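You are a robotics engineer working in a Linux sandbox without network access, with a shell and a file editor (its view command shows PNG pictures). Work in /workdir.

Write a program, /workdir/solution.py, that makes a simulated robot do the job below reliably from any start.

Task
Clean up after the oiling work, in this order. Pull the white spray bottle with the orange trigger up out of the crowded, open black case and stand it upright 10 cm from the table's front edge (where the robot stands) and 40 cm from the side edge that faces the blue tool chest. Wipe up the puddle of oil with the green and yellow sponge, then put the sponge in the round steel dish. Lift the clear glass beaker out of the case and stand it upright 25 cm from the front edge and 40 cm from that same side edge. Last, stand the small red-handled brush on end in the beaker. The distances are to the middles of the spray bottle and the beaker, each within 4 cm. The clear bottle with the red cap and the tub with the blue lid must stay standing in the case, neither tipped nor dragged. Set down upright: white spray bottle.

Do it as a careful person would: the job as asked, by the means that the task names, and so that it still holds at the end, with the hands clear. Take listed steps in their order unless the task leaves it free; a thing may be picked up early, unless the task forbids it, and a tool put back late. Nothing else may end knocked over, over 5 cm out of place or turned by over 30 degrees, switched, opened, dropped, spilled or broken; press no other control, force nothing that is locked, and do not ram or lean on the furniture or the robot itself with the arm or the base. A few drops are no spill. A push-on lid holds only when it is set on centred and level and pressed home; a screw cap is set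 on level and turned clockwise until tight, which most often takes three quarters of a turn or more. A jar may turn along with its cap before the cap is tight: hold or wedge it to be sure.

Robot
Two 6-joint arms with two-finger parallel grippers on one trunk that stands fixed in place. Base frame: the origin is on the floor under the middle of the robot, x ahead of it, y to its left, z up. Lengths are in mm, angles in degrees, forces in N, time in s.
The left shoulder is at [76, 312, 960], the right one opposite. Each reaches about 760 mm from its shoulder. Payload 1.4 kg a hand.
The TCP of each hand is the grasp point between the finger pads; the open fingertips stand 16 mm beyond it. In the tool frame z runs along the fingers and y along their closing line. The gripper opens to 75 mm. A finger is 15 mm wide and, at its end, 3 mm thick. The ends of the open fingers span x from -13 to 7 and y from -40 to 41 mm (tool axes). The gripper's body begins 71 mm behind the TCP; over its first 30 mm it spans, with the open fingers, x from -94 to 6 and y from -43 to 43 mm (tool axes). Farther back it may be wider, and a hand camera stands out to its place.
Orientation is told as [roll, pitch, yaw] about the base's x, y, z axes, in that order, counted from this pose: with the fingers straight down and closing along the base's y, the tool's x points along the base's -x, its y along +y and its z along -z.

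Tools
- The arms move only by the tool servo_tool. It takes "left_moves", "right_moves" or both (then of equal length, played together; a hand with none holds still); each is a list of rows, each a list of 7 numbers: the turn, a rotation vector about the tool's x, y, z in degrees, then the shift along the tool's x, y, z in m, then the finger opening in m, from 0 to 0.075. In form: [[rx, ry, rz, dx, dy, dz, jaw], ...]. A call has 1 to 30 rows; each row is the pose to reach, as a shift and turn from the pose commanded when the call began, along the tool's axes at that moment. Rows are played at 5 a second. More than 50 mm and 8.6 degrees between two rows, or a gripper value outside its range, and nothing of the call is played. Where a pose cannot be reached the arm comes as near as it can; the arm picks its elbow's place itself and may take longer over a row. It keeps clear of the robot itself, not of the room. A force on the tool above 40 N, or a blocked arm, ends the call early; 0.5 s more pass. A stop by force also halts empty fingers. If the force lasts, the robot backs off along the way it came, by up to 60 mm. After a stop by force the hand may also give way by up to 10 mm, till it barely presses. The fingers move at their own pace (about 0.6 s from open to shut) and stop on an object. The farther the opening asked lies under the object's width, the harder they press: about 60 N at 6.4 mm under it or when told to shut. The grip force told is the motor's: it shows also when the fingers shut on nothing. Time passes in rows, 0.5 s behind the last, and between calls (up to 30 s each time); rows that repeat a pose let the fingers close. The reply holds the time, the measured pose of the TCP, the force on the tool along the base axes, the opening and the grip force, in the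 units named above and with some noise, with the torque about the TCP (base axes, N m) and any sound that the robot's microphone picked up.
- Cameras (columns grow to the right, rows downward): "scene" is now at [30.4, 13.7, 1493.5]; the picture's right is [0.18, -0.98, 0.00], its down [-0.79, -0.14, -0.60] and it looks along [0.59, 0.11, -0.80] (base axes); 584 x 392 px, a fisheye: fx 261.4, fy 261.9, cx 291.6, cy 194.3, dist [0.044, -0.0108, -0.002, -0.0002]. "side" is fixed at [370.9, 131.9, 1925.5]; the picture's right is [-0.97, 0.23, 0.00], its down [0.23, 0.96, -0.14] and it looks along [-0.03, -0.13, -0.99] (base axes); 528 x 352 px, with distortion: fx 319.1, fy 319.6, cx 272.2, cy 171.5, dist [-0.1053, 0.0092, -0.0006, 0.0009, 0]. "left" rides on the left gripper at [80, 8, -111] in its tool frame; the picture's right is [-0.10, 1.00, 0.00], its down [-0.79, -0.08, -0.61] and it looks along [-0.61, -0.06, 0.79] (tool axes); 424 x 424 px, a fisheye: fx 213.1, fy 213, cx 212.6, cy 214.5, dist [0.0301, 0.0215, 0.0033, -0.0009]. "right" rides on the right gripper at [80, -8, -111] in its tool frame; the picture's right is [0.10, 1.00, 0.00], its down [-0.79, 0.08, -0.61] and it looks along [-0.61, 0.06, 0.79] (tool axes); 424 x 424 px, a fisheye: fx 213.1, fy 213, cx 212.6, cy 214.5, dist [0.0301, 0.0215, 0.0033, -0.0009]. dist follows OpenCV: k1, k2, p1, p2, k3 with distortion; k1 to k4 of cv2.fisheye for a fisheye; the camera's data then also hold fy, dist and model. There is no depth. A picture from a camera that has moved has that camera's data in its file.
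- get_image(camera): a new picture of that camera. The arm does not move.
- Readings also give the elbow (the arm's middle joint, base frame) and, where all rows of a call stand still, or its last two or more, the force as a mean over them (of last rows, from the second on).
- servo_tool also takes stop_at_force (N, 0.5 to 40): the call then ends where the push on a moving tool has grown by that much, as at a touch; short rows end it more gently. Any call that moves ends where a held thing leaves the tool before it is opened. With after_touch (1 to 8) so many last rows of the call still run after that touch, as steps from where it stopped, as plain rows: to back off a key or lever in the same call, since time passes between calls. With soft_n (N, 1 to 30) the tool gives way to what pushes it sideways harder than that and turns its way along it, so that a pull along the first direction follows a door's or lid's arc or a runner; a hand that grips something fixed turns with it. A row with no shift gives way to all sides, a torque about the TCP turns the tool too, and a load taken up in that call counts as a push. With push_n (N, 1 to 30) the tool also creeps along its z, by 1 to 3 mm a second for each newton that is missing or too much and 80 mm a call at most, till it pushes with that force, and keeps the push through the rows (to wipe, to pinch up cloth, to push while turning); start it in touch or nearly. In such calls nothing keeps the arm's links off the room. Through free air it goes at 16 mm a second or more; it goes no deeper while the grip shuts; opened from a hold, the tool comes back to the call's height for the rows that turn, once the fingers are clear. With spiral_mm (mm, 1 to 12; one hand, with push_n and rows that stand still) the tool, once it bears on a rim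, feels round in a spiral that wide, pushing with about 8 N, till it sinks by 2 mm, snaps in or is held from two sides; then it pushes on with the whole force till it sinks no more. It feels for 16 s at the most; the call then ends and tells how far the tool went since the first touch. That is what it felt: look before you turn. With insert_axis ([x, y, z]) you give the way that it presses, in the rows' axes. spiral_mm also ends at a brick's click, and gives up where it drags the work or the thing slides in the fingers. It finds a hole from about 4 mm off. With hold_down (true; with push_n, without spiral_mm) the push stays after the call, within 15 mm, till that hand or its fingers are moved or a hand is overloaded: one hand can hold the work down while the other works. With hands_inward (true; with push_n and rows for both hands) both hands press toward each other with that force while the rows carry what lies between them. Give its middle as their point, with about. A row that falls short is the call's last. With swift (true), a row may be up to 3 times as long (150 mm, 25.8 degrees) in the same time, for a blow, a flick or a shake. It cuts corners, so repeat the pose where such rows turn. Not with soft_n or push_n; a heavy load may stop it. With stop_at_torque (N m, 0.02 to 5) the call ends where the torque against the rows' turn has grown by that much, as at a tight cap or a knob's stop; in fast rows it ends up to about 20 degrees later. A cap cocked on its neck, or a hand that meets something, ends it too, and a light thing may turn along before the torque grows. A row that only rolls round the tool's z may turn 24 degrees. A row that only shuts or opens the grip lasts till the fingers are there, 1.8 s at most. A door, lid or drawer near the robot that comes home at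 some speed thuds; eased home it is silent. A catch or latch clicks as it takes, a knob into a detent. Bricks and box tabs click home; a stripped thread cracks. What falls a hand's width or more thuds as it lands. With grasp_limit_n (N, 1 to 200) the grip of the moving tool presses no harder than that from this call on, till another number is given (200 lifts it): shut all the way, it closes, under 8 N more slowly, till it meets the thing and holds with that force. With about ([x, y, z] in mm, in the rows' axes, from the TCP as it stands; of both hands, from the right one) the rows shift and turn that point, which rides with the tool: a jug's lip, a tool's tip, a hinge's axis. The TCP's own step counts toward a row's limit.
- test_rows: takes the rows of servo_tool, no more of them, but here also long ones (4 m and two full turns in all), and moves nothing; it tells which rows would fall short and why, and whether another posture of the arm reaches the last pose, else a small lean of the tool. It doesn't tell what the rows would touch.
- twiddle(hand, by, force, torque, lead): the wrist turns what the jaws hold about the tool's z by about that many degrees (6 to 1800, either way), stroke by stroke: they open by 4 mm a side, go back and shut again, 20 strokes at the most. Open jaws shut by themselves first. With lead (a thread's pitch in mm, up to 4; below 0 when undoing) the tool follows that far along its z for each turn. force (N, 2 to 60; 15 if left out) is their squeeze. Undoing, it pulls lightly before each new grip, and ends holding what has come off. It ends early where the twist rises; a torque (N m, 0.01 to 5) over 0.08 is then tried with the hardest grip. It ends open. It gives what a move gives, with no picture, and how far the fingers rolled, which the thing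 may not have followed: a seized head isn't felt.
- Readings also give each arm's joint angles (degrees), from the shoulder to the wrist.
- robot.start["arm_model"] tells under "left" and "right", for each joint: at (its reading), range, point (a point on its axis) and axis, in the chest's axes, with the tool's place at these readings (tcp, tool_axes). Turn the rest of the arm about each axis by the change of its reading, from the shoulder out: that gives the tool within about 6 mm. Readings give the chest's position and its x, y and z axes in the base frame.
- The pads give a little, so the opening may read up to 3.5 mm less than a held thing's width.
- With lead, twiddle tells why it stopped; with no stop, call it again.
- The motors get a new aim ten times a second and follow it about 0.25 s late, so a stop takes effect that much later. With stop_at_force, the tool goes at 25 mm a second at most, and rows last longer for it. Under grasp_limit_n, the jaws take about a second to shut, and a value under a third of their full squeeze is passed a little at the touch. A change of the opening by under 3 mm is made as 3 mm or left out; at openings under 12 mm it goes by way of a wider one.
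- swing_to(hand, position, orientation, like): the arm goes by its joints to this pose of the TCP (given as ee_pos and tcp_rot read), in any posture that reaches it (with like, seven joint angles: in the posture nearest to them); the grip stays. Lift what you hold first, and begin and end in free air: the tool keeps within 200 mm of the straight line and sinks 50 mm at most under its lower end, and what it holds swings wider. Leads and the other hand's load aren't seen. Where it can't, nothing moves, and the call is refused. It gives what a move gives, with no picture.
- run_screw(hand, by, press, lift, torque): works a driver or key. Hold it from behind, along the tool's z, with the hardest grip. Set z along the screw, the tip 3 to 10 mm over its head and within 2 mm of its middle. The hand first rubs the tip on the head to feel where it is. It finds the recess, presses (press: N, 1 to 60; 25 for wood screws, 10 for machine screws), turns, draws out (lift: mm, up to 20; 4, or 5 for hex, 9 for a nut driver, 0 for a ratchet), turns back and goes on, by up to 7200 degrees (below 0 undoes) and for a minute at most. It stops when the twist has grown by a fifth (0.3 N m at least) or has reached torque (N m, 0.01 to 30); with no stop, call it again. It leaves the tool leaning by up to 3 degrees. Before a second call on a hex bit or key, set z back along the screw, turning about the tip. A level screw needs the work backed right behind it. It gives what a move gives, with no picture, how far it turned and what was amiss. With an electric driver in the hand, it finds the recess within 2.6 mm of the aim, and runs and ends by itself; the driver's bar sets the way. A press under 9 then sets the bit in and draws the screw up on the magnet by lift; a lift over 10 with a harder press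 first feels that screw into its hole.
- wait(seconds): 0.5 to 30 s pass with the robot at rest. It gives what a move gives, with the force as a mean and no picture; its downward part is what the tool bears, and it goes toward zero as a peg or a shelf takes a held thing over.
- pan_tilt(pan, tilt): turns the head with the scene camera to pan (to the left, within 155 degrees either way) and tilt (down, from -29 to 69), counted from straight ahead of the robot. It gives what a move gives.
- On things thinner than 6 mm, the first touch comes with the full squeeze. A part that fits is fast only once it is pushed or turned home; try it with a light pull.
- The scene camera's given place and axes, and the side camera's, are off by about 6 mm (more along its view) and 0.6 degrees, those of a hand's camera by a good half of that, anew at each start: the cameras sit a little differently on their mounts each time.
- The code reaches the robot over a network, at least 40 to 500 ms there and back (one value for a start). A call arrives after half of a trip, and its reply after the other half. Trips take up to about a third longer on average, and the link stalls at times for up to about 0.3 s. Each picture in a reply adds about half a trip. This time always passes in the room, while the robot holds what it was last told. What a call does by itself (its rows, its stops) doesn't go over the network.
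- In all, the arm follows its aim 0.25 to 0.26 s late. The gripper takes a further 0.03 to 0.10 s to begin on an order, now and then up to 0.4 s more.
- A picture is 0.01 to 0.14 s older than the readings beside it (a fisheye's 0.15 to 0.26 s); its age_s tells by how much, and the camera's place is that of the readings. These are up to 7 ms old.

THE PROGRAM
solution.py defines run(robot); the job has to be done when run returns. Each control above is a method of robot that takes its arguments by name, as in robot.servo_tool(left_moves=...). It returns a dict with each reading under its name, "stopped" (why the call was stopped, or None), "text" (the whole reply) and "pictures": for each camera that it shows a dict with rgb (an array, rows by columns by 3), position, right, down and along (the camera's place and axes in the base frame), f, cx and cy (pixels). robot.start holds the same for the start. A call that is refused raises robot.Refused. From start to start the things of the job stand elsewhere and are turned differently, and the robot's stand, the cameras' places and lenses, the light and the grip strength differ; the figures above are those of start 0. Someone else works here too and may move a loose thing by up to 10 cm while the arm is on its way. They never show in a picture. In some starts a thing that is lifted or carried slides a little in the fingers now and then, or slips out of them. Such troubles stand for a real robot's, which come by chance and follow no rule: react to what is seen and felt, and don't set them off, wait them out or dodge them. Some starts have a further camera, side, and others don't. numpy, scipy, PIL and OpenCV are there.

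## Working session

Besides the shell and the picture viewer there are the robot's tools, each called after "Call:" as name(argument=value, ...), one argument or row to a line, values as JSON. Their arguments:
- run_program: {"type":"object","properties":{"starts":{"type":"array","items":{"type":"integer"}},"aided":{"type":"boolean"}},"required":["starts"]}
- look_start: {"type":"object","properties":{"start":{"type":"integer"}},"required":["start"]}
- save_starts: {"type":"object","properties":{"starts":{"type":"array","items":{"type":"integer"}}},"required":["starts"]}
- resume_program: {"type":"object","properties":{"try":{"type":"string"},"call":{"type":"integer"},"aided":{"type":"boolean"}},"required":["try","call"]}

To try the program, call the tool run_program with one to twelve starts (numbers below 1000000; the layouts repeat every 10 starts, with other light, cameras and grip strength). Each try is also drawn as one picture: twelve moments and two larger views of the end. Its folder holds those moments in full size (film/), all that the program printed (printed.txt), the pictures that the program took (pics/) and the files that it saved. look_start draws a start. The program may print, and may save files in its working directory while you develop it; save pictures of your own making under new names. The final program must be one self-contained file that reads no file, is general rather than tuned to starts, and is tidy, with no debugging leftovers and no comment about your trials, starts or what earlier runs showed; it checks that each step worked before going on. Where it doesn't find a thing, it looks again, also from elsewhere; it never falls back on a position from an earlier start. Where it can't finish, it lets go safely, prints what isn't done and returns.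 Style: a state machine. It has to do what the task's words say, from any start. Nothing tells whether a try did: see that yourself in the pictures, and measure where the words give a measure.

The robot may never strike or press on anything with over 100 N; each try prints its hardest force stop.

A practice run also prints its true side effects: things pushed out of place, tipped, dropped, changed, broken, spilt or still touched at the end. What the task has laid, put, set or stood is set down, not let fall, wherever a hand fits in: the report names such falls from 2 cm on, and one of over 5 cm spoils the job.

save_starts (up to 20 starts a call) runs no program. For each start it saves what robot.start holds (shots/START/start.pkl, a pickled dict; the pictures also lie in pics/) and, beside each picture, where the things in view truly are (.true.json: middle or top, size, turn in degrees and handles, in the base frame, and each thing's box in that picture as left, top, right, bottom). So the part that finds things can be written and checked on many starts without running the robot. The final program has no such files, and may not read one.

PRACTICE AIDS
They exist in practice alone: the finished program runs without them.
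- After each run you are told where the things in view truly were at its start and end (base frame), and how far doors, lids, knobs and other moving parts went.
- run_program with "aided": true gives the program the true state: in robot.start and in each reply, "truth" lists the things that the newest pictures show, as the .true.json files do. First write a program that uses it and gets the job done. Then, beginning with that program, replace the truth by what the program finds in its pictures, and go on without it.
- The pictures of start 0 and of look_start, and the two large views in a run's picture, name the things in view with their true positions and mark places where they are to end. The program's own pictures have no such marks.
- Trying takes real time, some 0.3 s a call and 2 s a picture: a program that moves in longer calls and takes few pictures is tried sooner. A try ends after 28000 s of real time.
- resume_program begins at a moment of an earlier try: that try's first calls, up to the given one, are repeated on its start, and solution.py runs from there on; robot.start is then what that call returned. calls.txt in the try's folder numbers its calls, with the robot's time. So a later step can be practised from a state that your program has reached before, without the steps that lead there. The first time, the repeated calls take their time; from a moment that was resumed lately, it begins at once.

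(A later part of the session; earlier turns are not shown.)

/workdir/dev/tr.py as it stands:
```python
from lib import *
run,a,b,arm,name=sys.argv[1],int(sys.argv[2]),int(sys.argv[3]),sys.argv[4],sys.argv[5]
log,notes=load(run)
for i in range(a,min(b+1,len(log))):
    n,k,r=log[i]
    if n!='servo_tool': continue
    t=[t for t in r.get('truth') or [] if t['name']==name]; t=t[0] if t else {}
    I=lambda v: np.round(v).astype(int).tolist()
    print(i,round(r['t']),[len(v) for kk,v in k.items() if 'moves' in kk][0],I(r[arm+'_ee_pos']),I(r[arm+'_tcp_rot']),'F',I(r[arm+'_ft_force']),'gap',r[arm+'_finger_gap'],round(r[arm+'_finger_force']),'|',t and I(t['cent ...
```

Call:
run_program(
  starts=[60,61,62,63,64,65,66,67,68,69],
  aided=true,
)

```text
start 60: the program ran to its end; ended at 424 s after 271 calls; force stops 0; side effects: none; picture: runs/018_start60/film.png
truly, at the start (base frame, mm): degreaser bottle middle [400.0, 293.0, 855.0], turned -90.0 degrees; table front top [450.0, 584.0, 740.0], turned -90.0 degrees; white spirit bottle middle [477.0, 355.0, 864.0], turned -90.0 degrees; grease tub middle [403.0, 388.0, 766.0], turned -90.0 degrees; sponge middle [415.0, -268.0, 756.0]; parts dish middle [664.0, -245.0, 761.0], turned -85.0 degrees; measuring beaker middle [476.0, 242.0, 790.0], turned -90.0 degrees; grease brush middle [535.0, -56.0, 746.0], turned 100.0 degrees; degreaser bottle trigger middle [400.0, 324.0, 923.0], turned to -0.0 degrees (shut 0.0, open 20.0); lid middle [477.0, 355.0, 978.0], turned -90.0 degrees; zip slider middle [343.0, 415.0, 765.0], slid to 197.0 (shut 0.0, open 197.0); grease lid middle [403.0, 388.0, 788.0], turned -90.0 degrees; zip case middle [440.0, 310.0, 754.0], turned 0.0 degrees
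truly, at the end (base frame, mm): degreaser bottle middle [397.0, 100.0, 852.0], turned -74.0 degrees; table front top [450.0, 584.0, 740.0], turned -90.0 degrees; white spirit bottle middle [477.0, 355.0, 864.0], turned -90.0 degrees; grease tub middle [403.0, 388.0, 766.0], turned -90.0 degrees; sponge middle [668.0, -245.0, 770.0]; parts dish middle [664.0, -245.0, 761.0], turned -85.0 degrees; measuring beaker middle [554.0, 94.0, 787.0], turned -125.0 degrees; grease brush middle [556.0, 92.0, 827.0], turned 61.0 degrees; lid middle [477.0, 355.0, 978.0], turned -90.0 degrees; grease lid middle [403.0, 388.0, 788.0], turned -90.0 degrees
truly, parts that move: degreaser bottle trigger turns from 0 (shut) to 20 (open) degrees: -0 at the start, -0 to -0 on the way, -0 at the end; zip slider slides from 0 (shut) to 197 (open) mm: 197 at the start, 197 to 197 on the way, 197 at the end; case lid turns from 0 (shut) to 170 (open) degrees: 170 at the start, 170 to 170 on the way, 170 at the end; cut-off lever turns from 0 (shut) to 26 (open) degrees: -0 at the start, -0 to -0 on the way, -0 at the end

start 61: the program ran to its end; ended at 506 s after 346 calls; force stops 0; side effects: none; picture: runs/018_start61/film.png
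truly, at the start (base frame, mm): degreaser bottle middle [350.0, 243.0, 855.0], turned -90.0 degrees; table front top [400.0, 534.0, 740.0], turned -90.0 degrees; white spirit bottle middle [427.0, 305.0, 864.0], turned -90.0 degrees; grease tub middle [353.0, 338.0, 766.0], turned -90.0 degrees; sponge middle [406.0, -257.0, 756.0]; parts dish middle [640.0, -282.0, 761.0], turned -103.0 degrees; measuring beaker middle [426.0, 192.0, 790.0], turned -90.0 degrees; grease brush middle [506.0, -118.0, 746.0], turned 7.0 degrees; lid middle [427.0, 305.0, 978.0], turned -90.0 degrees; degreaser bottle trigger middle [350.0, 274.0, 923.0], turned to -0.0 degrees (shut 0.0, open 20.0); zip slider middle [293.0, 365.0, 765.0], slid to 197.0 (shut 0.0, open 197.0); grease lid middle [353.0, 338.0, 788.0], turned -90.0 degrees; zip case middle [390.0, 260.0, 754.0], turned 0.0 degrees
truly, at the end (base frame, mm): degreaser bottle middle [348.0, 50.0, 852.0], turned -75.0 degrees; table front top [400.0, 534.0, 740.0], turned -90.0 degrees; white spirit bottle middle [427.0, 305.0, 864.0], turned -90.0 degrees; grease tub middle [353.0, 338.0, 766.0], turned -90.0 degrees; sponge middle [647.0, -285.0, 770.0]; parts dish middle [640.0, -282.0, 761.0], turned -103.0 degrees; measuring beaker middle [501.0, 44.0, 787.0], turned -120.0 degrees; grease brush middle [503.0, -122.0, 746.0], turned 27.0 degrees; lid middle [427.0, 305.0, 978.0], turned -90.0 degrees; grease lid middle [353.0, 338.0, 788.0], turned -90.0 degrees
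truly, parts that move: degreaser bottle trigger turns from 0 (shut) to 20 (open) degrees: -0 at the start, -0 to -0 on the way, -0 at the end; zip slider slides from 0 (shut) to 197 (open) mm: 197 at the start, 197 to 197 on the way, 197 at the end; case lid turns from 0 (shut) to 170 (open) degrees: 170 at the start, 170 to 170 on the way, 170 at the end; cut-off lever turns from 0 (shut) to 26 (open) degrees: -0 at the start, -0 to -0 on the way, -0 at the end
Trying to stand the brush in the beaker: the brush is not between the fingers.
Trying to stand the brush in the beaker: the brush is not between the fingers.
Trying to stand the brush in the beaker: the brush is not between the fingers.
Trying to stand the brush in the beaker: the brush is not between the fingers.
Trying to stand the brush in the beaker: the brush is not between the fingers.
Trying to stand the brush in the beaker: the brush is not between the fingers.
Not done: stand the brush in the beaker.
Not done: check that all of it still holds.

start 62: the program ran to its end; ended at 512 s after 285 calls; force stops 0; side effects: none; picture: runs/018_start62/film.png
truly, at the start (base frame, mm): degreaser bottle middle [350.0, 243.0, 855.0], turned -90.0 degrees; table front top [400.0, 534.0, 740.0], turned -90.0 degrees; white spirit bottle middle [427.0, 305.0, 864.0], turned -90.0 degrees; grease tub middle [353.0, 338.0, 766.0], turned -90.0 degrees; sponge middle [335.0, -306.0, 756.0]; parts dish middle [546.0, -290.0, 761.0], turned -79.0 degrees; measuring beaker middle [426.0, 192.0, 790.0], turned -90.0 degrees; grease brush middle [516.0, -104.0, 746.0], turned -26.0 degrees; degreaser bottle trigger middle [350.0, 274.0, 923.0], turned to -0.0 degrees (shut 0.0, open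 20.0); lid middle [427.0, 305.0, 978.0], turned -90.0 degrees; zip case middle [390.0, 260.0, 754.0], turned 0.0 degrees; grease lid middle [353.0, 338.0, 788.0], turned -90.0 degrees; zip slider middle [293.0, 365.0, 765.0], slid to 197.0 (shut 0.0, open 197.0); case lid middle [572.0, 260.0, 774.0], turned to 170.0 degrees (shut 0.0, open 170.0)
truly, at the end (base frame, mm): degreaser bottle middle [346.0, 48.0, 852.0], turned -90.0 degrees; table front top [400.0, 534.0, 740.0], turned -90.0 degrees; white spirit bottle middle [427.0, 305.0, 864.0], turned -90.0 degrees; grease tub middle [353.0, 338.0, 766.0], turned -90.0 degrees; sponge middle [546.0, -290.0, 770.0]; parts dish middle [546.0, -290.0, 761.0], turned -79.0 degrees; measuring beaker middle [503.0, 44.0, 787.0], turned -148.0 degrees; grease brush middle [502.0, 45.0, 827.0], turned 106.0 degrees; lid middle [427.0, 305.0, 978.0], turned -90.0 degrees; grease lid middle [353.0, 338.0, 788.0], turned -90.0 degrees
truly, parts that move: degreaser bottle trigger turns from 0 (shut) to 20 (open) degrees: -0 at the start, -0 to -0 on the way, -0 at the end; zip slider slides from 0 (shut) to 197 (open) mm: 197 at the start, 197 to 197 on the way, 197 at the end; case lid turns from 0 (shut) to 170 (open) degrees: 170 at the start, 170 to 170 on the way, 170 at the end; cut-off lever turns from 0 (shut) to 26 (open) degrees: -0 at the start, -0 to -0 on the way, -0 at the end; parts scale tare button slides from 0 (shut) to 2 (open) mm: -0 at the start, -0 to -0 on the way, -0 at the end
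Trying to stand the brush in the beaker: the brush is not between the fingers.

start 63: the program ran to its end; ended at 402 s after 230 calls; force stops 0; side effects: none; picture: runs/018_start63/film.png
truly, at the start (base frame, mm): degreaser bottle middle [350.0, 243.0, 855.0], turned -90.0 degrees; table front top [400.0, 534.0, 740.0], turned -90.0 degrees; white spirit bottle middle [427.0, 305.0, 864.0], turned -90.0 degrees; grease tub middle [353.0, 338.0, 766.0], turned -90.0 degrees; sponge middle [362.0, -302.0, 756.0]; parts dish middle [554.0, -263.0, 761.0], turned 174.0 degrees; measuring beaker middle [434.0, 215.0, 790.0], turned 176.0 degrees; grease brush middle [507.0, -74.0, 746.0], turned 158.0 degrees; degreaser bottle trigger middle [350.0, 274.0, 923.0], turned to -0.0 degrees (shut 0.0, open 20.0); lid middle [427.0, 305.0, 978.0], turned -90.0 degrees; grease lid middle [353.0, 338.0, 788.0], turned -90.0 degrees; zip slider middle [293.0, 365.0, 765.0], slid to 197.0 (shut 0.0, open 197.0); zip case middle [390.0, 260.0, 754.0], turned 0.0 degrees; case lid middle [572.0, 260.0, 774.0], turned to 170.0 degrees (shut 0.0, open 170.0)
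truly, at the end (base frame, mm): degreaser bottle middle [349.0, 48.0, 852.0], turned -89.0 degrees; table front top [400.0, 534.0, 740.0], turned -90.0 degrees; white spirit bottle middle [427.0, 305.0, 864.0], turned -90.0 degrees; grease tub middle [353.0, 338.0, 766.0], turned -90.0 degrees; sponge middle [558.0, -263.0, 770.0]; parts dish middle [554.0, -263.0, 761.0], turned 174.0 degrees; measuring beaker middle [502.0, 38.0, 787.0], turned 124.0 degrees; grease brush middle [506.0, 55.0, 818.0], turned -112.0 degrees; lid middle [427.0, 305.0, 978.0], turned -90.0 degrees; grease lid middle [353.0, 338.0, 788.0], turned -90.0 degrees
truly, parts that move: degreaser bottle trigger turns from 0 (shut) to 20 (open) degrees: -0 at the start, -0 to -0 on the way, -0 at the end; zip slider slides from 0 (shut) to 197 (open) mm: 197 at the start, 197 to 197 on the way, 197 at the end; case lid turns from 0 (shut) to 170 (open) degrees: 170 at the start, 170 to 170 on the way, 170 at the end; cut-off lever turns from 0 (shut) to 26 (open) degrees: -0 at the start, -0 to -0 on the way, -0 at the end; parts scale tare button slides from 0 (shut) to 2 (open) mm: -0 at the start, -0 to -0 on the way, -0 at the end

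start 64: the program ran to its end; ended at 571 s after 327 calls; force stops 3, the hardest at 40 N; side effects: none; picture: runs/018_start64/film.png
truly, at the start (base frame, mm): degreaser bottle middle [400.0, 243.0, 855.0], turned -90.0 degrees; table front top [450.0, 534.0, 740.0], turned -90.0 degrees; white spirit bottle middle [476.0, 305.0, 864.0], turned -90.0 degrees; grease tub middle [403.0, 338.0, 766.0], turned -90.0 degrees; sponge middle [349.0, -253.0, 756.0]; parts dish middle [620.0, -199.0, 761.0], turned -162.0 degrees; measuring beaker middle [476.0, 192.0, 790.0], turned -90.0 degrees; grease brush middle [557.0, -68.0, 746.0], turned 4.0 degrees; degreaser bottle trigger middle [400.0, 274.0, 923.0], turned to -0.0 degrees (shut 0.0, open 20.0); lid middle [476.0, 305.0, 978.0], turned -90.0 degrees; zip slider middle [343.0, 365.0, 765.0], slid to 197.0 (shut 0.0, open 197.0); grease lid middle [403.0, 338.0, 788.0], turned -90.0 degrees; zip case middle [440.0, 260.0, 754.0], turned 0.0 degrees
truly, at the end (base frame, mm): degreaser bottle middle [397.0, 56.0, 852.0], turned -75.0 degrees; table front top [450.0, 534.0, 740.0], turned -90.0 degrees; white spirit bottle middle [476.0, 305.0, 864.0], turned -90.0 degrees; grease tub middle [403.0, 338.0, 766.0], turned -90.0 degrees; sponge middle [622.0, -198.0, 770.0]; parts dish middle [620.0, -199.0, 761.0], turned -162.0 degrees; measuring beaker middle [555.0, 49.0, 787.0], turned -147.0 degrees; grease brush middle [557.0, -66.0, 746.0], turned -2.0 degrees; lid middle [476.0, 305.0, 978.0], turned -90.0 degrees; grease lid middle [403.0, 338.0, 788.0], turned -90.0 degrees
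truly, parts that move: degreaser bottle trigger turns from 0 (shut) to 20 (open) degrees: -0 at the start, -0 to -0 on the way, -0 at the end; zip slider slides from 0 (shut) to 197 (open) mm: 197 at the start, 197 to 197 on the way, 197 at the end; case lid turns from 0 (shut) to 170 (open) degrees: 170 at the start, 170 to 170 on the way, 170 at the end; cut-off lever turns from 0 (shut) to 26 (open) degrees: -0 at the start, -0 to -0 on the way, -0 at the end
Trying to put the sponge in the dish: a move of the right arm was stopped: stopped in row 3 (right hand): the force on the tool passed its limit at 40 N (the readings are from after the stop); the commanded pose is now the measured one.
Trying to stand the brush in the beaker: the brush is not between the fingers.
Trying to stand the brush in the beaker: the brush is not between the fingers.
Trying to stand the brush in the beaker: a move of the right arm was stopped: stopped in row 2 (right hand): the force on the tool passed its limit at 40 N (the readings are from after the stop); the commanded pose is now the measured one.
Trying to stand the brush in the beaker: the brush is not between the fingers.
Trying to stand the brush in the beaker: a move of the right arm was stopped: stopped in row 2 (right hand): the force on the tool passed its limit at 40 N (the readings are from after the stop); the commanded pose is now the measured one.
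Trying to stand the brush in the beaker: the brush is not between the fingers.
Not done: stand the brush in the beaker.
Not done: check that all of it still holds.

start 65: the program ran to its end; ended at 480 s after 274 calls; force stops 0; side effects: none; picture: runs/018_start65/film.png
truly, at the start (base frame, mm): degreaser bottle middle [400.0, 243.0, 855.0], turned -90.0 degrees; table front top [450.0, 534.0, 740.0], turned -90.0 degrees; white spirit bottle middle [477.0, 305.0, 864.0], turned -90.0 degrees; grease tub middle [403.0, 338.0, 766.0], turned -90.0 degrees; sponge middle [470.0, -262.0, 756.0]; parts dish middle [612.0, -302.0, 761.0], turned 180.0 degrees; measuring beaker middle [476.0, 192.0, 790.0], turned -90.0 degrees; grease brush middle [542.0, -54.0, 746.0], turned 9.0 degrees; degreaser bottle trigger middle [400.0, 274.0, 923.0], turned to -0.0 degrees (shut 0.0, open 20.0); lid middle [477.0, 305.0, 978.0], turned -90.0 degrees; zip slider middle [343.0, 365.0, 765.0], slid to 197.0 (shut 0.0, open 197.0); grease lid middle [403.0, 338.0, 788.0], turned -90.0 degrees; zip case middle [440.0, 260.0, 754.0], turned 0.0 degrees
truly, at the end (base frame, mm): degreaser bottle middle [395.0, 49.0, 852.0], turned -61.0 degrees; table front top [450.0, 534.0, 740.0], turned -90.0 degrees; white spirit bottle middle [477.0, 305.0, 864.0], turned -90.0 degrees; grease tub middle [403.0, 338.0, 766.0], turned -90.0 degrees; sponge middle [616.0, -304.0, 770.0]; parts dish middle [612.0, -302.0, 761.0], turned 180.0 degrees; measuring beaker middle [553.0, 43.0, 787.0], turned -102.0 degrees; grease brush middle [557.0, 41.0, 827.0], turned 61.0 degrees; lid middle [477.0, 305.0, 978.0], turned -90.0 degrees; grease lid middle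 [403.0, 338.0, 788.0], turned -90.0 degrees
truly, parts that move: degreaser bottle trigger turns from 0 (shut) to 20 (open) degrees: -0 at the start, -0 to -0 on the way, -0 at the end; zip slider slides from 0 (shut) to 197 (open) mm: 197 at the start, 197 to 197 on the way, 197 at the end; case lid turns from 0 (shut) to 170 (open) degrees: 170 at the start, 170 to 170 on the way, 170 at the end; cut-off lever turns from 0 (shut) to 26 (open) degrees: -0 at the start, -0 to -0 on the way, -0 at the end

start 66: the program ran to its end; ended at 720 s after 418 calls; force stops 0; side effects: none; picture: runs/018_start66/film.png
truly, at the start (base frame, mm): degreaser bottle middle [400.0, 193.0, 855.0], turned -90.0 degrees; table front top [450.0, 484.0, 740.0], turned -90.0 degrees; white spirit bottle middle [476.0, 255.0, 864.0], turned -90.0 degrees; grease tub middle [403.0, 288.0, 766.0], turned -90.0 degrees; sponge middle [440.0, -303.0, 756.0]; parts dish middle [735.0, -331.0, 761.0], turned -2.0 degrees; measuring beaker middle [487.0, 117.0, 790.0], turned 86.0 degrees; grease brush middle [545.0, -140.0, 746.0], turned -16.0 degrees; degreaser bottle trigger middle [400.0, 224.0, 923.0], turned to -0.0 degrees (shut 0.0, open 20.0); lid middle [476.0, 255.0, 978.0], turned -90.0 degrees; grease lid middle [403.0, 288.0, 788.0], turned -90.0 degrees; zip slider middle [343.0, 315.0, 765.0], slid to 197.0 (shut 0.0, open 197.0); zip case middle [440.0, 210.0, 754.0], turned 0.0 degrees; case lid middle [622.0, 210.0, 774.0], turned to 170.0 degrees (shut 0.0, open 170.0)
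truly, at the end (base frame, mm): degreaser bottle middle [397.0, 3.0, 852.0], turned -75.0 degrees; table front top [450.0, 484.0, 740.0], turned -90.0 degrees; white spirit bottle middle [476.0, 255.0, 864.0], turned -90.0 degrees; grease tub middle [403.0, 288.0, 766.0], turned -90.0 degrees; sponge middle [734.0, -331.0, 770.0]; parts dish middle [735.0, -331.0, 761.0], turned -2.0 degrees; measuring beaker middle [548.0, -5.0, 787.0], turned 44.0 degrees; grease brush middle [549.0, 18.0, 822.0], turned -92.0 degrees; lid middle [476.0, 255.0, 978.0], turned -90.0 degrees
truly, parts that move: degreaser bottle trigger turns from 0 (shut) to 20 (open) degrees: -0 at the start, -0 to -0 on the way, -0 at the end; zip slider slides from 0 (shut) to 197 (open) mm: 197 at the start, 197 to 197 on the way, 197 at the end; case lid turns from 0 (shut) to 170 (open) degrees: 170 at the start, 170 to 170 on the way, 170 at the end; cut-off lever turns from 0 (shut) to 26 (open) degrees: -0 at the start, -0 to -0 on the way, -0 at the end; parts scale tare button slides from 0 (shut) to 2 (open) mm: -0 at the start, -0 to -0 on the way, -0 at the end
Trying to stand the brush in the beaker: the brush is not between the fingers.
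Trying to stand the brush in the beaker: the brush is not between the fingers.
Trying to stand the brush in the beaker: the brush is not between the fingers.

start 67: the program ran to its end; ended at 496 s after 292 calls; force stops 0; side effects: none; picture: runs/018_start67/film.png
truly, at the start (base frame, mm): degreaser bottle middle [450.0, 243.0, 855.0], turned -90.0 degrees; table front top [500.0, 534.0, 740.0], turned -90.0 degrees; white spirit bottle middle [527.0, 305.0, 864.0], turned -90.0 degrees; grease tub middle [453.0, 338.0, 766.0], turned -90.0 degrees; sponge middle [484.0, -319.0, 756.0]; parts dish middle [654.0, -268.0, 761.0], turned 106.0 degrees; measuring beaker middle [526.0, 192.0, 790.0], turned -90.0 degrees; grease brush middle [596.0, -112.0, 746.0], turned -157.0 degrees; degreaser bottle trigger middle [450.0, 274.0, 923.0], turned to -0.0 degrees (shut 0.0, open 20.0); lid middle [527.0, 305.0, 978.0], turned -90.0 degrees; zip slider middle [393.0, 365.0, 765.0], slid to 197.0 (shut 0.0, open 197.0); grease lid middle [453.0, 338.0, 788.0], turned -90.0 degrees; zip case middle [490.0, 260.0, 754.0], turned 0.0 degrees
truly, at the end (base frame, mm): degreaser bottle middle [450.0, 43.0, 852.0], turned -75.0 degrees; table front top [500.0, 534.0, 740.0], turned -90.0 degrees; white spirit bottle middle [527.0, 305.0, 864.0], turned -90.0 degrees; grease tub middle [453.0, 338.0, 766.0], turned -90.0 degrees; sponge middle [658.0, -268.0, 770.0]; parts dish middle [654.0, -268.0, 761.0], turned 106.0 degrees; measuring beaker middle [612.0, 41.0, 787.0], turned -103.0 degrees; grease brush middle [615.0, 36.0, 827.0], turned 91.0 degrees; lid middle [527.0, 305.0, 978.0], turned -90.0 degrees
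truly, parts that move: degreaser bottle trigger turns from 0 (shut) to 20 (open) degrees: -0 at the start, -0 to -0 on the way, -0 at the end; zip slider slides from 0 (shut) to 197 (open) mm: 197 at the start, 197 to 197 on the way, 197 at the end; case lid turns from 0 (shut) to 170 (open) degrees: 170 at the start, 170 to 170 on the way, 170 at the end; cut-off lever turns from 0 (shut) to 26 (open) degrees: -0 at the start, -0 to -0 on the way, -0 at the end
Trying to stand the brush in the beaker: servo_tool was refused: row 1 steps farther than a row can; nothing moved.

start 68: the program ran to its end; ended at 572 s after 340 calls; force stops 0; side effects: none; picture: runs/018_start68/film.png
truly, at the start (base frame, mm): degreaser bottle middle [400.0, 243.0, 855.0], turned -90.0 degrees; table front top [450.0, 534.0, 740.0], turned -90.0 degrees; white spirit bottle middle [476.0, 305.0, 864.0], turned -90.0 degrees; grease tub middle [403.0, 338.0, 766.0], turned -90.0 degrees; sponge middle [339.0, -263.0, 756.0]; parts dish middle [702.0, -284.0, 761.0], turned -176.0 degrees; measuring beaker middle [476.0, 192.0, 790.0], turned -90.0 degrees; grease brush middle [549.0, -159.0, 746.0], turned -96.0 degrees; degreaser bottle trigger middle [400.0, 274.0, 923.0], turned to -0.0 degrees (shut 0.0, open 20.0); lid middle [476.0, 305.0, 978.0], turned -90.0 degrees; grease lid middle [403.0, 338.0, 788.0], turned -90.0 degrees; zip case middle [440.0, 260.0, 754.0], turned 0.0 degrees; zip slider middle [343.0, 365.0, 765.0], slid to 197.0 (shut 0.0, open 197.0)
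truly, at the end (base frame, mm): degreaser bottle middle [394.0, 46.0, 852.0], turned -60.0 degrees; table front top [450.0, 534.0, 740.0], turned -90.0 degrees; white spirit bottle middle [476.0, 305.0, 864.0], turned -90.0 degrees; grease tub middle [403.0, 338.0, 766.0], turned -90.0 degrees; sponge middle [704.0, -287.0, 770.0]; parts dish middle [702.0, -284.0, 761.0], turned -176.0 degrees; measuring beaker middle [553.0, 45.0, 787.0], turned -101.0 degrees; grease brush middle [559.0, -265.0, 746.0], turned -146.0 degrees; lid middle [476.0, 305.0, 978.0], turned -90.0 degrees; grease lid middle [403.0, 338.0, 788.0], turned -90.0 degrees
truly, parts that move: degreaser bottle trigger turns from 0 (shut) to 20 (open) degrees: -0 at the start, -0 to -0 on the way, -0 at the end; zip slider slides from 0 (shut) to 197 (open) mm: 197 at the start, 197 to 197 on the way, 197 at the end; case lid turns from 0 (shut) to 170 (open) degrees: 170 at the start, 170 to 170 on the way, 170 at the end; cut-off lever turns from 0 (shut) to 26 (open) degrees: -0 at the start, -0 to -0 on the way, -0 at the end; parts scale tare button slides from 0 (shut) to 2 (open) mm: -0 at the start, -0 to -0 on the way, -0 at the end
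Trying to stand the brush in the beaker: the brush is not between the fingers.
Trying to stand the brush in the beaker: the brush is not where it was.
Trying to stand the brush in the beaker: the brush is not between the fingers.
Trying to stand the brush in the beaker: the brush is not between the fingers.
Trying to stand the brush in the beaker: the brush is not between the fingers.
Trying to stand the brush in the beaker: the brush is not between the fingers.
Not done: stand the brush in the beaker.
Not done: check that all of it still holds.

start 69: the program ran to its end; ended at 499 s after 287 calls; force stops 0; side effects: none; picture: runs/018_start69/film.png
truly, at the start (base frame, mm): degreaser bottle middle [350.0, 293.0, 855.0], turned -90.0 degrees; table front top [400.0, 584.0, 740.0], turned -90.0 degrees; white spirit bottle middle [426.0, 355.0, 864.0], turned -90.0 degrees; grease tub middle [353.0, 388.0, 766.0], turned -90.0 degrees; sponge middle [413.0, -269.0, 756.0]; parts dish middle [553.0, -175.0, 761.0], turned 91.0 degrees; measuring beaker middle [426.0, 242.0, 790.0], turned -90.0 degrees; grease brush middle [494.0, -35.0, 746.0], turned 160.0 degrees; degreaser bottle trigger middle [350.0, 324.0, 923.0], turned to -0.0 degrees (shut 0.0, open 20.0); lid middle [426.0, 355.0, 978.0], turned -90.0 degrees; zip slider middle [293.0, 415.0, 765.0], slid to 197.0 (shut 0.0, open 197.0); grease lid middle [353.0, 388.0, 788.0], turned -90.0 degrees; zip case middle [390.0, 310.0, 754.0], turned 0.0 degrees; cut-off lever middle [720.0, -81.0, 750.0], turned to -0.0 degrees (shut 0.0, open 26.0); cut-off brake middle [668.0, -8.0, 756.0], turned -90.0 degrees
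truly, at the end (base frame, mm): degreaser bottle middle [352.0, 92.0, 852.0], turned -150.0 degrees; table front top [400.0, 584.0, 740.0], turned -90.0 degrees; white spirit bottle middle [426.0, 355.0, 864.0], turned -90.0 degrees; grease tub middle [353.0, 388.0, 766.0], turned -90.0 degrees; sponge middle [556.0, -174.0, 770.0]; parts dish middle [553.0, -175.0, 761.0], turned 91.0 degrees; measuring beaker middle [502.0, 87.0, 787.0], turned -110.0 degrees; grease brush middle [508.0, 86.0, 827.0], turned 61.0 degrees; lid middle [426.0, 355.0, 978.0], turned -90.0 degrees; grease lid middle [353.0, 388.0, 788.0], turned -90.0 degrees
truly, parts that move: degreaser bottle trigger turns from 0 (shut) to 20 (open) degrees: -0 at the start, -0 to -0 on the way, -0 at the end; zip slider slides from 0 (shut) to 197 (open) mm: 197 at the start, 197 to 197 on the way, 197 at the end; cut-off lever turns from 0 (shut) to 26 (open) degrees: -0 at the start, -0 to -0 on the way, -0 at the end; case lid turns from 0 (shut) to 170 (open) degrees: 170 at the start, 170 to 170 on the way, 170 at the end; parts scale tare button slides from 0 (shut) to 2 (open) mm: -0 at the start, -0 to -0 on the way, -0 at the end
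```

```bash
cd /workdir; for r in 60 61 62 63 64 65 66 67 68 69; do echo == $r; sed -n '/STATE BRUSH/,$p' runs/018_start$r/debug.txt | grep -E 'FORCED|shut|TROUBLE|held' | sed -E 's/ +/ /g' | cut -c1-150; done
```

```text
== 60
185 grip brush FORCED 0 1.0 [ -1. 0. 0. -58. -0. 1. -0.2 2.1 -0. -0.2 -1. 22.7]
197 shut [-0.1 0.4 0. -1.4 -0.1 -3.6] [-2.3 -1.6 1.6] 22.3 41.9
231 shut [ 0.1 0.1 -0.2 -0.1 0.1 -1.6] [2.1 0.7 2.8] 22.3 39.8
241 held 0.67 [-0.6 2. -0. -3.3 -6. -9.1]
== 61
197 grip brush FORCED 0 1.0 [ -1. 0. 0. -58. -0. 1. -0.2 2.1 -0. -0.2 -1. 22.7]
213 shut [ 0.3 -0.4 0.2 1.2 1.3 2.3] [-0.2 -0.7 1.1] 0.0 37.8
213 TROUBLE the brush is not between the fingers
224 grip brush FORCED 0 1.0 [ -1. 0. 0. -58. -0. 1. -0.2 2.1 -0. -0.2 -1. 22.7]
236 shut [-0.4 -0.5 0.2 0.3 -1.1 3.4] [-0.9 -1.1 3. ] 0.0 36.5
236 TROUBLE the brush is not between the fingers
247 grip brush FORCED 0 1.0 [ -1. 0. 0. -58. -0. 1. -0.2 2.1 -0. -0.2 -1. 22.7]
262 shut [ 0.2 0. -0. 1.3 1.3 1.2] [0. 1.2 2.2] 0.0 36.4
262 TROUBLE the brush is not between the fingers
273 grip brush FORCED 0 1.0 [ -1. 0. 0. -58. -0. 1. -0.2 2.1 -0. -0.2 -1. 22.7]
290 shut [ 0.7 -0.8 -0. 2.9 1.7 5.8] [-2.5 -1.6 1.6] 0.0 36.4
290 TROUBLE the brush is not between the fingers
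301 grip brush FORCED 0 1.0 [ -1. 0. 0. -58. -0. 1. -0.2 2.1 -0. -0.2 -1. 22.7]
313 shut [ 0.1 -0.1 -0. 0.5 1. 1.7] [-1.9 -1.3 0.6] 0.0 38.6
313 TROUBLE the brush is not between the fingers
324 grip brush FORCED 0 1.0 [ -1. 0. 0. -58. -0. 1. -0.2 2.1 -0. -0.2 -1. 22.7]
340 shut [ 0. -0.1 -0. 2.3 0.9 3.2] [-0.7 -0.6 1.1] 0.0 34.8
340 TROUBLE the brush is not between the fingers
== 62
175 grip brush FORCED 0 1.0 [ -1. 0. 0. -58. 0. 1. 0.2 -2.1 -0. 0.2 -1. 22.7]
188 shut [ 0.6 0.1 -0. 1.3 1.4 2.4] [-3.3 -0.9 2.5] 0.0 0.1
188 TROUBLE the brush is not between the fingers
200 grip brush FORCED 0 1.0493827160493827 [ -1. 0. -0.2 -57.9 -0. 1. 0.2 -2.1 0.2 0.2 -1. 23.7]
212 shut [ 0.3 0.5 0.1 -2.2 0. -3.3] [-2.9 -0.5 1.8] 22.3 40.2
246 shut [-0.1 0.1 -0.1 -0.8 -1.1 -1.4] [-1.5 -0.6 1.9] 22.3 40.2
257 held 0.68 [-0.3 -1.6 0. 2.5 -1.5 -3.2]
== 63
173 grip brush FORCED 0 1.0493827160493827 [ 1. -0. -0.2 -50.1 -0. -1. -0.2 2.1 -0.2 0.2 -1. 23.5]
189 shut [-0.2 0.2 0.1 -0.7 -0.5 -0.2] [-7. -1.6 2.4] 22.3 42.9
200 held 0.61 [ 3.2 1. -0.4 -0.9 1.6 -11.8]
== 64
200 grip brush FORCED 0 1.0493827160493827 [ -1. 0. 0.2 -57.9 0. 1. 0.2 -2.1 -0.2 0.2 -1. 23.5]
215 shut [-0.2 -0.2 -0.3 -0.2 -0.2 -2.4] [-2.6 -1.2 0.1] 0.0 28.3
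215 TROUBLE the brush is not between the fingers
229 grip brush FORCED 0 1.0546073455191103 [ -1. 0. 0.2 -57.9 0. 1. 0.2 -2.1 -0.2 0.2 -1. 23.5]
231 grip brush FORCED 0 1.0493827160493827 [ -1. 0. 0.2 -57.9 0. 1. 0.2 -2.1 -0.2 0.2 -1. 23.5]
235 grip brush FORCED 0 1.0501493812558629 [ -1. 0. 0.2 -57.9 0. 1. 0.2 -2.1 -0.2 0.2 -1. 23.5]
253 shut [-0.1 0.2 0. 0.1 0. -0.4] [-2.3 -1.5 0.1] 0.0 40.2
253 TROUBLE the brush is not between the fingers
265 TROUBLE a move of the right arm was stopped: stopped in row 2 (right hand): the force on the tool passed its limit at 40 N (the readings are from 
273 grip brush FORCED 0 1.0493827160493827 [ -1. 0. 0.2 -57.9 0. 1. 0.2 -2.1 -0.2 0.2 -1. 23.5]
289 shut [-0. 0. 0.2 0. 0.7 0.8] [-3.5 -2.4 0.8] 0.0 45.5
289 TROUBLE the brush is not between the fingers
300 TROUBLE a move of the right arm was stopped: stopped in row 2 (right hand): the force on the tool passed its limit at 40 N (the readings are from 
309 grip brush FORCED 0 1.0493827160493827 [ -1. 0. 0.2 -57.9 0. 1. 0.2 -2.1 -0.2 0.2 -1. 23.5]
321 shut [-0. -0.1 0.2 -0. 0.1 -0.1] [-3.9 -1.5 1.4] 0.0 45.3
321 TROUBLE the brush is not between the fingers
== 65
190 grip brush FORCED 0 1.2209798346740146 [ -0.9 0. 0.3 -57.8 0.1 1. 0.2 -2. -0.3 0.2 -0.9 23.8]
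200 shut [-0.1 -0.1 0.2 -0.4 -0.4 -3. ] [1. 0.1 2.6] 22.3 40.9
233 shut [ 0.1 0.1 -0.1 -0.6 0.5 -0.7] [0.6 0.2 1.2] 22.1 39.9
245 held 0.61 [ 0.1 0.9 -0. -4. -2.1 -1.8]
== 66
245 grip brush FORCED 0 1.0 [ -1. 0. 0. -58. 0. 1. 0.2 -2.1 -0. 0.2 -1. 22.7]
263 shut [ 0.3 -0.1 0. 2. 0.4 1.1] [ 0.2 -0.2 1.7] 0.0 0.1
263 TROUBLE the brush is not between the fingers
273 grip brush FORCED 0 1.0493827160493827 [ -1. 0. -0.2 -57.9 -0. 1. 0.2 -2.1 0.2 0.2 -1. 23.7]
286 shut [0.6 0.1 0. 0.2 1. 2.2] [1.5 1.4 2.1] 0.0 11.1
286 TROUBLE the brush is not between the fingers
297 grip brush FORCED 0 1.1114409032579278 [ -1. 0. -0.2 -57.9 -0. 1. 0.2 -2.1 0.2 0.2 -1. 23.7]
307 shut [ 0.6 -0.7 -0. 3. 0.9 2.2] [-4.3 -1.4 0.9] 0.0 37.4
307 TROUBLE the brush is not between the fingers
319 grip brush FORCED 0 1.4898594555388236 [ -0.9 0. -0.3 -57.8 -0.1 1. 0.2 -2. 0.3 0.2 -0.9 24.1]
335 shut [-0.2 0.3 0.2 -1.5 -1.2 -3. ] [-2.1 -1.2 1.6] 22.3 42.2
378 shut [-0.1 0.2 -0.1 -0. -0.4 -1.8] [-0.2 -0.6 0.7] 22.3 41.5
389 held 0.59 [ 0. -0.7 0.1 0.2 -4.1 -3.7]
== 67
187 grip brush FORCED 0 1.9328807899477733 [ 0.8 -0. -0.6 -50.9 -0.1 -1. -0.1 1.6 -0.6 0.2 -0.8 22.8]
201 shut [ 0.1 -0.1 0. 1. 0.3 -0.5] [1.3 0.3 2.9] 21.5 49.9
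240 shut [-0.5 0.1 0.2 -1.1 -0.3 -0.4] [-4.1 -3.3 1.6] 22.1 49.9
247 TROUBLE servo_tool was refused: row 1 steps farther than a row can; nothing moved
262 held 0.7 [-0. 0.3 0. -5.6 -0.3 -5.7]
== 68
191 grip brush FORCED 0 1.0517869281822319 [ 1. -0. -0.2 -50.1 0. -1. 0.2 -2.1 -0.2 -0.2 -1. 23.5]
206 shut [ 0.1 -1.1 -0.2 4.7 1.7 2.2] [-0.5 -0.4 0.8] 0.0 40.1
206 TROUBLE the brush is not between the fingers
219 grip brush FORCED 0 1.1975308641975309 [ 0.9 -0. -0.3 -50.2 0.1 -1. 0.2 -2. -0.3 -0.2 -0.9 23.8]
226 TROUBLE the brush is not where it was
239 grip brush FORCED 0 1.0 [ 1. -0. -0. -50. -0. -1. 0.2 -2.1 -0. -0.2 -1. 22.7]
254 shut [-0.1 -0.5 -0.1 3.3 0.5 1.5] [2.6 1.9 0.9] 0.0 40.4
254 TROUBLE the brush is not between the fingers
266 grip brush FORCED 0 1.0 [ 1. -0. -0. -50. -0. -1. 0.2 -2.1 -0. -0.2 -1. 22.7]
280 shut [-0. 0.1 -0.1 0.8 0.2 1.4] [-4.8 -1.9 1.4] 0.0 40.1
280 TROUBLE the brush is not between the fingers
292 grip brush FORCED 0 1.0 [ 1. -0. -0. -50. -0. -1. 0.2 -2.1 -0. -0.2 -1. 22.7]
306 shut [-0.4 -0.1 0. 0.7 -0. 1.1] [-7.9 -2.8 2.1] 0.0 40.3
306 TROUBLE the brush is not between the fingers
321 grip brush FORCED 0 1.9777413233875385 [ 1. -0. -0.2 -50.1 0. -1. 0.2 -2.1 -0.2 -0.2 -1. 23.5]
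334 shut [-0.8 -2.1 -0.1 8.9 -1.8 9.9] [4.8 1.4 4.8] 7.3 44.2
334 TROUBLE the brush is not between the fingers
== 69
198 grip brush FORCED 0 2.52656212139072 [ 0.8 -0. -0.6 -50.9 0.1 -1. 0.1 -1.6 -0.6 -0.2 -0.8 22.8]
213 shut [-0.3 -0.2 0.1 0.6 -0.9 -1.2] [0.9 1.1 1.8] 22.4 39.2
247 shut [-0. 0.1 0. 0.3 -0.5 -1.9] [-0.1 0.2 2.1] 22.0 40.1
259 held 0.65 [-1.1 2.4 -0. 1.2 -4.1 -5.3]
```

```bash
cd /workdir && export OMP_NUM_THREADS=1 OPENBLAS_NUM_THREADS=1; grep -n TROUBLE runs/018_start64/debug.txt | cut -c1-100; n=$(grep TROUBLE runs/018_start64/debug.txt | head -1 | cut -d' ' -f1); python3 dev/tr.py 018_start64 $((n-12)) $((n+3)) right sponge; sed -n '/STATE SPONGE/,/STATE BEAKER/p' runs/018_start64/debug.txt | cut -c1-150;  python3 dev/tr.py 018_start64 255 268 right 'grease brush'; sed -n '/^253 /,/^273 /p' runs/018_start64/debug.txt | cut -c1-150; sed -n '/^240 /,/^262 /p' runs/018_start67/debug.txt | cut -c1-150; python3 dev/tr.py 018_start67 241 252 right 'grease brush'
```

```text
70:150 TROUBLE a move of the right arm was stopped: stopped in row 3 (right hand): the force on the 
110:215 TROUBLE the brush is not between the fingers
136:253 TROUBLE the brush is not between the fingers
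144:265 TROUBLE a move of the right arm was stopped: stopped in row 2 (right hand): the force on the
162:289 TROUBLE the brush is not between the fingers
170:300 TROUBLE a move of the right arm was stopped: stopped in row 2 (right hand): the force on the
188:321 TROUBLE the brush is not between the fingers
138 231 4 [618, -193, 819] [0, -25, 12] F [7, 1, 0] gap 35.6 8 | [622, -199, 793] None None 812.0  
139 232 4 [618, -194, 804] [0, -25, 12] F [10, 1, 0] gap 35.6 8 | [622, -199, 777] None None 797.0  
140 234 3 [619, -195, 804] [0, -25, 12] F [-2, -1, -1] gap 35.6 8 | [623, -199, 778] None None 797.0  
141 235 3 [621, -194, 802] [0, -26, 12] F [6, 1, 0] gap 35.6 8 | [626, -198, 776] None None 796.0  
142 237 3 [620, -194, 801] [0, -26, 12] F [-7, -2, -1] gap 35.6 8 | [625, -198, 775] None None 795.0  
143 238 3 [621, -195, 798] [0, -26, 12] F [-1, 1, 0] gap 35.6 8 | [625, -198, 774] None None 793.0  
144 239 2 [620, -195, 805] [0, -25, 12] F [-6, 0, -1] gap 35.6 8 | [624, -199, 780] None None 799.0  
145 241 5 [622, -195, 808] [0, -26, 12] F [-8, -1, 0] gap 74.6 0 | [622, -198, 770] None None 786.0  
146 243 3 [619, -195, 814] [0, -25, 12] F [-2, -1, -1] gap 74.6 0 | [622, -198, 770] None None 786.0  
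147 244 4 [623, -194, 840] [0, -26, 12] F [1, -1, -1] gap 74.6 0 | [622, -198, 770] None None 786.0  
148 246 3 [622, -194, 850] [0, -26, 12] F [-7, -2, -1] gap 74.6 0 | [622, -198, 770] None None 786.0  
149 247 3 [622, -195, 866] [0, -25, 12] F [-13, -2, -1] gap 74.6 0 | [622, -198, 770] None None 786.0  
150 249 3 [608, -198, 853] [0, -21, 12] F [2, 0, -2] gap 74.6 0 | [622, -198, 770] None None 786.0 stopped in row 3 (ri 
151 251 7 [560, -223, 940] [-1, -34, 22] F [11, 2, 2] gap 74.6 0 | [622, -198, 770] None None 786.0  
152 252 2 [562, -224, 958] [-2, -37, 23] F [7, 2, 2] gap 74.6 0 | [622, -198, 770] None None 786.0  
153 254 3 [561, -224, 955] [-1, -37, 23] F [-1, 1, 1] gap 74.6 0 | [622, -198, 770] None None 786.0  
130 STATE SPONGE 218
130 goal sponge 0.1
130 way 0 len 223 lack 0.0 gap 35.9 margin 28.8
133 right look True [87.6  0.2 12.2] jump [-0.4  0.1 -0.3 -5.  -3.1 -2.2]
133 sight dish 0.58 [ 619.2 -198.2] 0.0 err [-1.4 -2.8  0. ]
143 down 14.4 [ 0.1 -0.4 -0.   2.1 -0.4  7.1] [-1.   0.6  0.2]
150 TROUBLE a move of the right arm was stopped: stopped in row 3 (right hand): the force on the tool passed its limit at 40 N (the readings are from 
150 STATE RECOVER 249
150 STATE SPONGE 249
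150 way 0 len 136 lack 0.0 gap 38.9 margin 9.1
155 right look True [84.2  0.4 23.5] jump [ 0.1 -0.1  0.1  0.1  0.6 -0.1]
155 sight dish 0.67 [ 614.5 -200.1] 0.0 err [-6.1 -4.7  0. ]
156 right look True [84.4  0.5 23.4] jump [-0.  -0.   0.   0.   0.4 -0.2]
156 sponge in dish 0.61
156 STATE BEAKER 255
255 426 3 [485, -59, 780] [13, -13, -7] F [0, 0, -2] gap 51.0 0 | [557, -66, 746] -2.0 0 [740.0, 753.0]  
256 428 5 [492, -56, 809] [14, -15, -7] F [3, 2, -2] gap 51.0 0 | [557, -66, 746] -2.0 0 [740.0, 753.0]  
257 429 3 [489, -56, 820] [13, -14, -7] F [-2, -1, -2] gap 51.0 0 | [557, -66, 746] -2.0 0 [740.0, 753.0]  
258 431 4 [491, -56, 836] [13, -14, -7] F [1, 1, -2] gap 51.0 0 | [557, -66, 746] -2.0 0 [740.0, 753.0]  
259 437 23 [491, -55, 836] [14, -14, -7] F [1, 0, -2] gap 51.0 0 | [557, -66, 746] -2.0 0 [740.0, 753.0]  
260 438 2 [491, -55, 837] [14, -14, -7] F [1, 0, -2] gap 51.0 0 | [557, -66, 746] -2.0 0 [740.0, 753.0]  
262 444 23 [492, -55, 837] [14, -15, -7] F [1, 0, -1] gap 51.0 0 | [557, -66, 746] -2.0 0 [740.0, 753.0]  
263 447 8 [538, -62, 948] [1, -23, 22] F [-9, -6, -4] gap 75.0 0 | [557, -66, 746] -2.0 0 [740.0, 753.0]  
264 448 2 [542, -57, 937] [1, -23, 22] F [-4, -2, -4] gap 75.0 0 | [557, -66, 746] -2.0 0 [740.0, 753.0]  
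265 449 3 [536, -61, 906] [0, -19, 22] F [4, 2, -1] gap 75.0 0 | [557, -66, 746] -2.0 0 [740.0, 753.0] stopped in row 2 (ri 
266 455 23 [537, -61, 906] [0, -19, 22] F [8, 4, 0] gap 75.0 0 | [557, -66, 746] -2.0 0 [740.0, 753.0]  
267 456 2 [537, -61, 906] [0, -19, 22] F [8, 4, 1] gap 75.0 0 | [557, -66, 746] -2.0 0 [740.0, 753.0]  
253 shut [-0.1  0.2  0.   0.1  0.  -0.4] [-2.3 -1.5  0.1] 0.0 40.2
253 TROUBLE the brush is not between the fingers
253 STATE RECOVER 423
258 STATE BRUSH 431
258 way 0 len 720 lack 3.2 gap 26.8 margin 18.1
261 left look True [70.2  0.4 35.7] jump [-0.1 -0.   0.   0.1  0.2  0.1]
261 sight beaker 0.55 [549.9  44.9] 0.0 err [-6.5 -8.6 -0. ]
261 way 0 len 723 lack 2.9 gap 27.1 margin 18.0
262 way 0 len 131 lack 0.0 gap 38.5 margin 7.3
265 TROUBLE a move of the right arm was stopped: stopped in row 2 (right hand): the force on the tool passed its limit at 40 N (the readings are from 
265 STATE RECOVER 449
265 STATE BRUSH 449
265 way 0 len 713 lack 3.8 gap 26.2 margin 19.1
268 left look True [70.3  0.3 37.9] jump [-0.  -0.  -0.  -0.1  0.2  0.2]
268 sight beaker 0.54 [549.9  45.6] 0.0 err [-6.5 -7.9 -0. ]
268 way 0 len 724 lack 2.8 gap 27.2 margin 18.0
269 way 0 len 149 lack 0.0 gap 68.4 margin 7.8
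273 right look True [64.4  1.2 20.1] jump [ 0.3 -0.4  0.2  0.2  2.   1.2]
240 shut [-0.5  0.1  0.2 -1.1 -0.3 -0.4] [-4.1 -3.3  1.6] 22.1 49.9
246 goal brush 0.77
246 way 3 len 293 lack 2.9 gap 21.6 margin 1.0
247 TROUBLE servo_tool was refused: row 1 steps farther than a row can; nothing moved
247 STATE RECOVER 404
247 STATE BRUSH 404
247 way 1 len 814 lack 0.0 gap 31.7 margin 17.6
252 left look True [72.2  1.9 36.3] jump [-0.1 -0.1  0.2  0.9  0.4  0.1]
252 sight beaker 0.55 [616.4  41.5] 0.0 err [ 1.2 -3.   0. ]
252 way 1 len 815 lack 0.0 gap 47.5 margin 18.0
253 goal brush 0.6
253 way 1 len 166 lack 3.0 gap 27.0 margin 1.2
256 right look False [0. 0. 0.] jump [ 0. -0. -0.  0.  0.  0.]
256 way 2 len 679 lack 5.4 gap 24.6 margin 18.2
260 left look True [59.2  1.5 25.4] jump [-0.   0.1  0.1 -0.1  0.   0.2]
260 sight beaker 0.44 [616.4  40.4] 0.0 err [ 1.2 -4.1  0. ]
260 way 1 len 685 lack 0.0 gap 32.9 margin 18.0
262 held 0.7 [-0.   0.3  0.  -5.6 -0.3 -5.7]
241 394 3 [525, -142, 766] [-1, 9, 81] F [-2, -2, -1] gap 22.1 50 | [516, -202, 754] -98.0 1 [747.0, 761.0]  
242 395 4 [521, -145, 777] [0, 9, 81] F [1, 1, -3] gap 22.1 50 | [511, -203, 765] -98.0 2 [757.0, 773.0]  
243 397 5 [530, -140, 811] [-3, 7, 81] F [5, 3, 0] gap 22.1 50 | [519, -200, 796] -98.0 1 [789.0, 804.0]  
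244 398 2 [524, -143, 798] [-1, 8, 81] F [9, 5, -1] gap 22.1 50 | [513, -202, 785] -98.0 1 [778.0, 791.0]  
245 399 2 [534, -138, 814] [-4, 7, 81] F [-10, -6, -1] gap 22.1 50 | [523, -198, 800] -98.0 2 [791.0, 809.0]  
246 401 3 [528, -142, 802] [-2, 8, 81] F [-10, -5, -1] gap 22.1 50 | [518, -201, 789] -98.0 0 [782.0, 796.0]  
247 404 25 [616, -136, 912] [-18, -18, 75] F [-8, -2, -3] gap 22.1 51 | [599, -185, 868] -103.0 30 [822.0, 914.0]  
248 411 25 [616, -137, 912] [-18, -18, 75] F [-5, -2, -3] gap 22.1 50 | [599, -186, 868] -103.0 30 [822.0, 914.0]  
249 412 2 [616, -137, 912] [-18, -18, 75] F [-6, -2, -3] gap 22.1 50 | [599, -186, 868] -103.0 30 [822.0, 914.0]  
250 413 2 [616, -137, 912] [-18, -18, 75] F [-6, -2, -3] gap 22.1 50 | [599, -186, 868] -103.0 30 [822.0, 914.0]  
251 414 2 [616, -137, 912] [-18, -18, 75] F [-6, -2, -3] gap 22.1 50 | [599, -186, 868] -103.0 30 [822.0, 914.0]  
```

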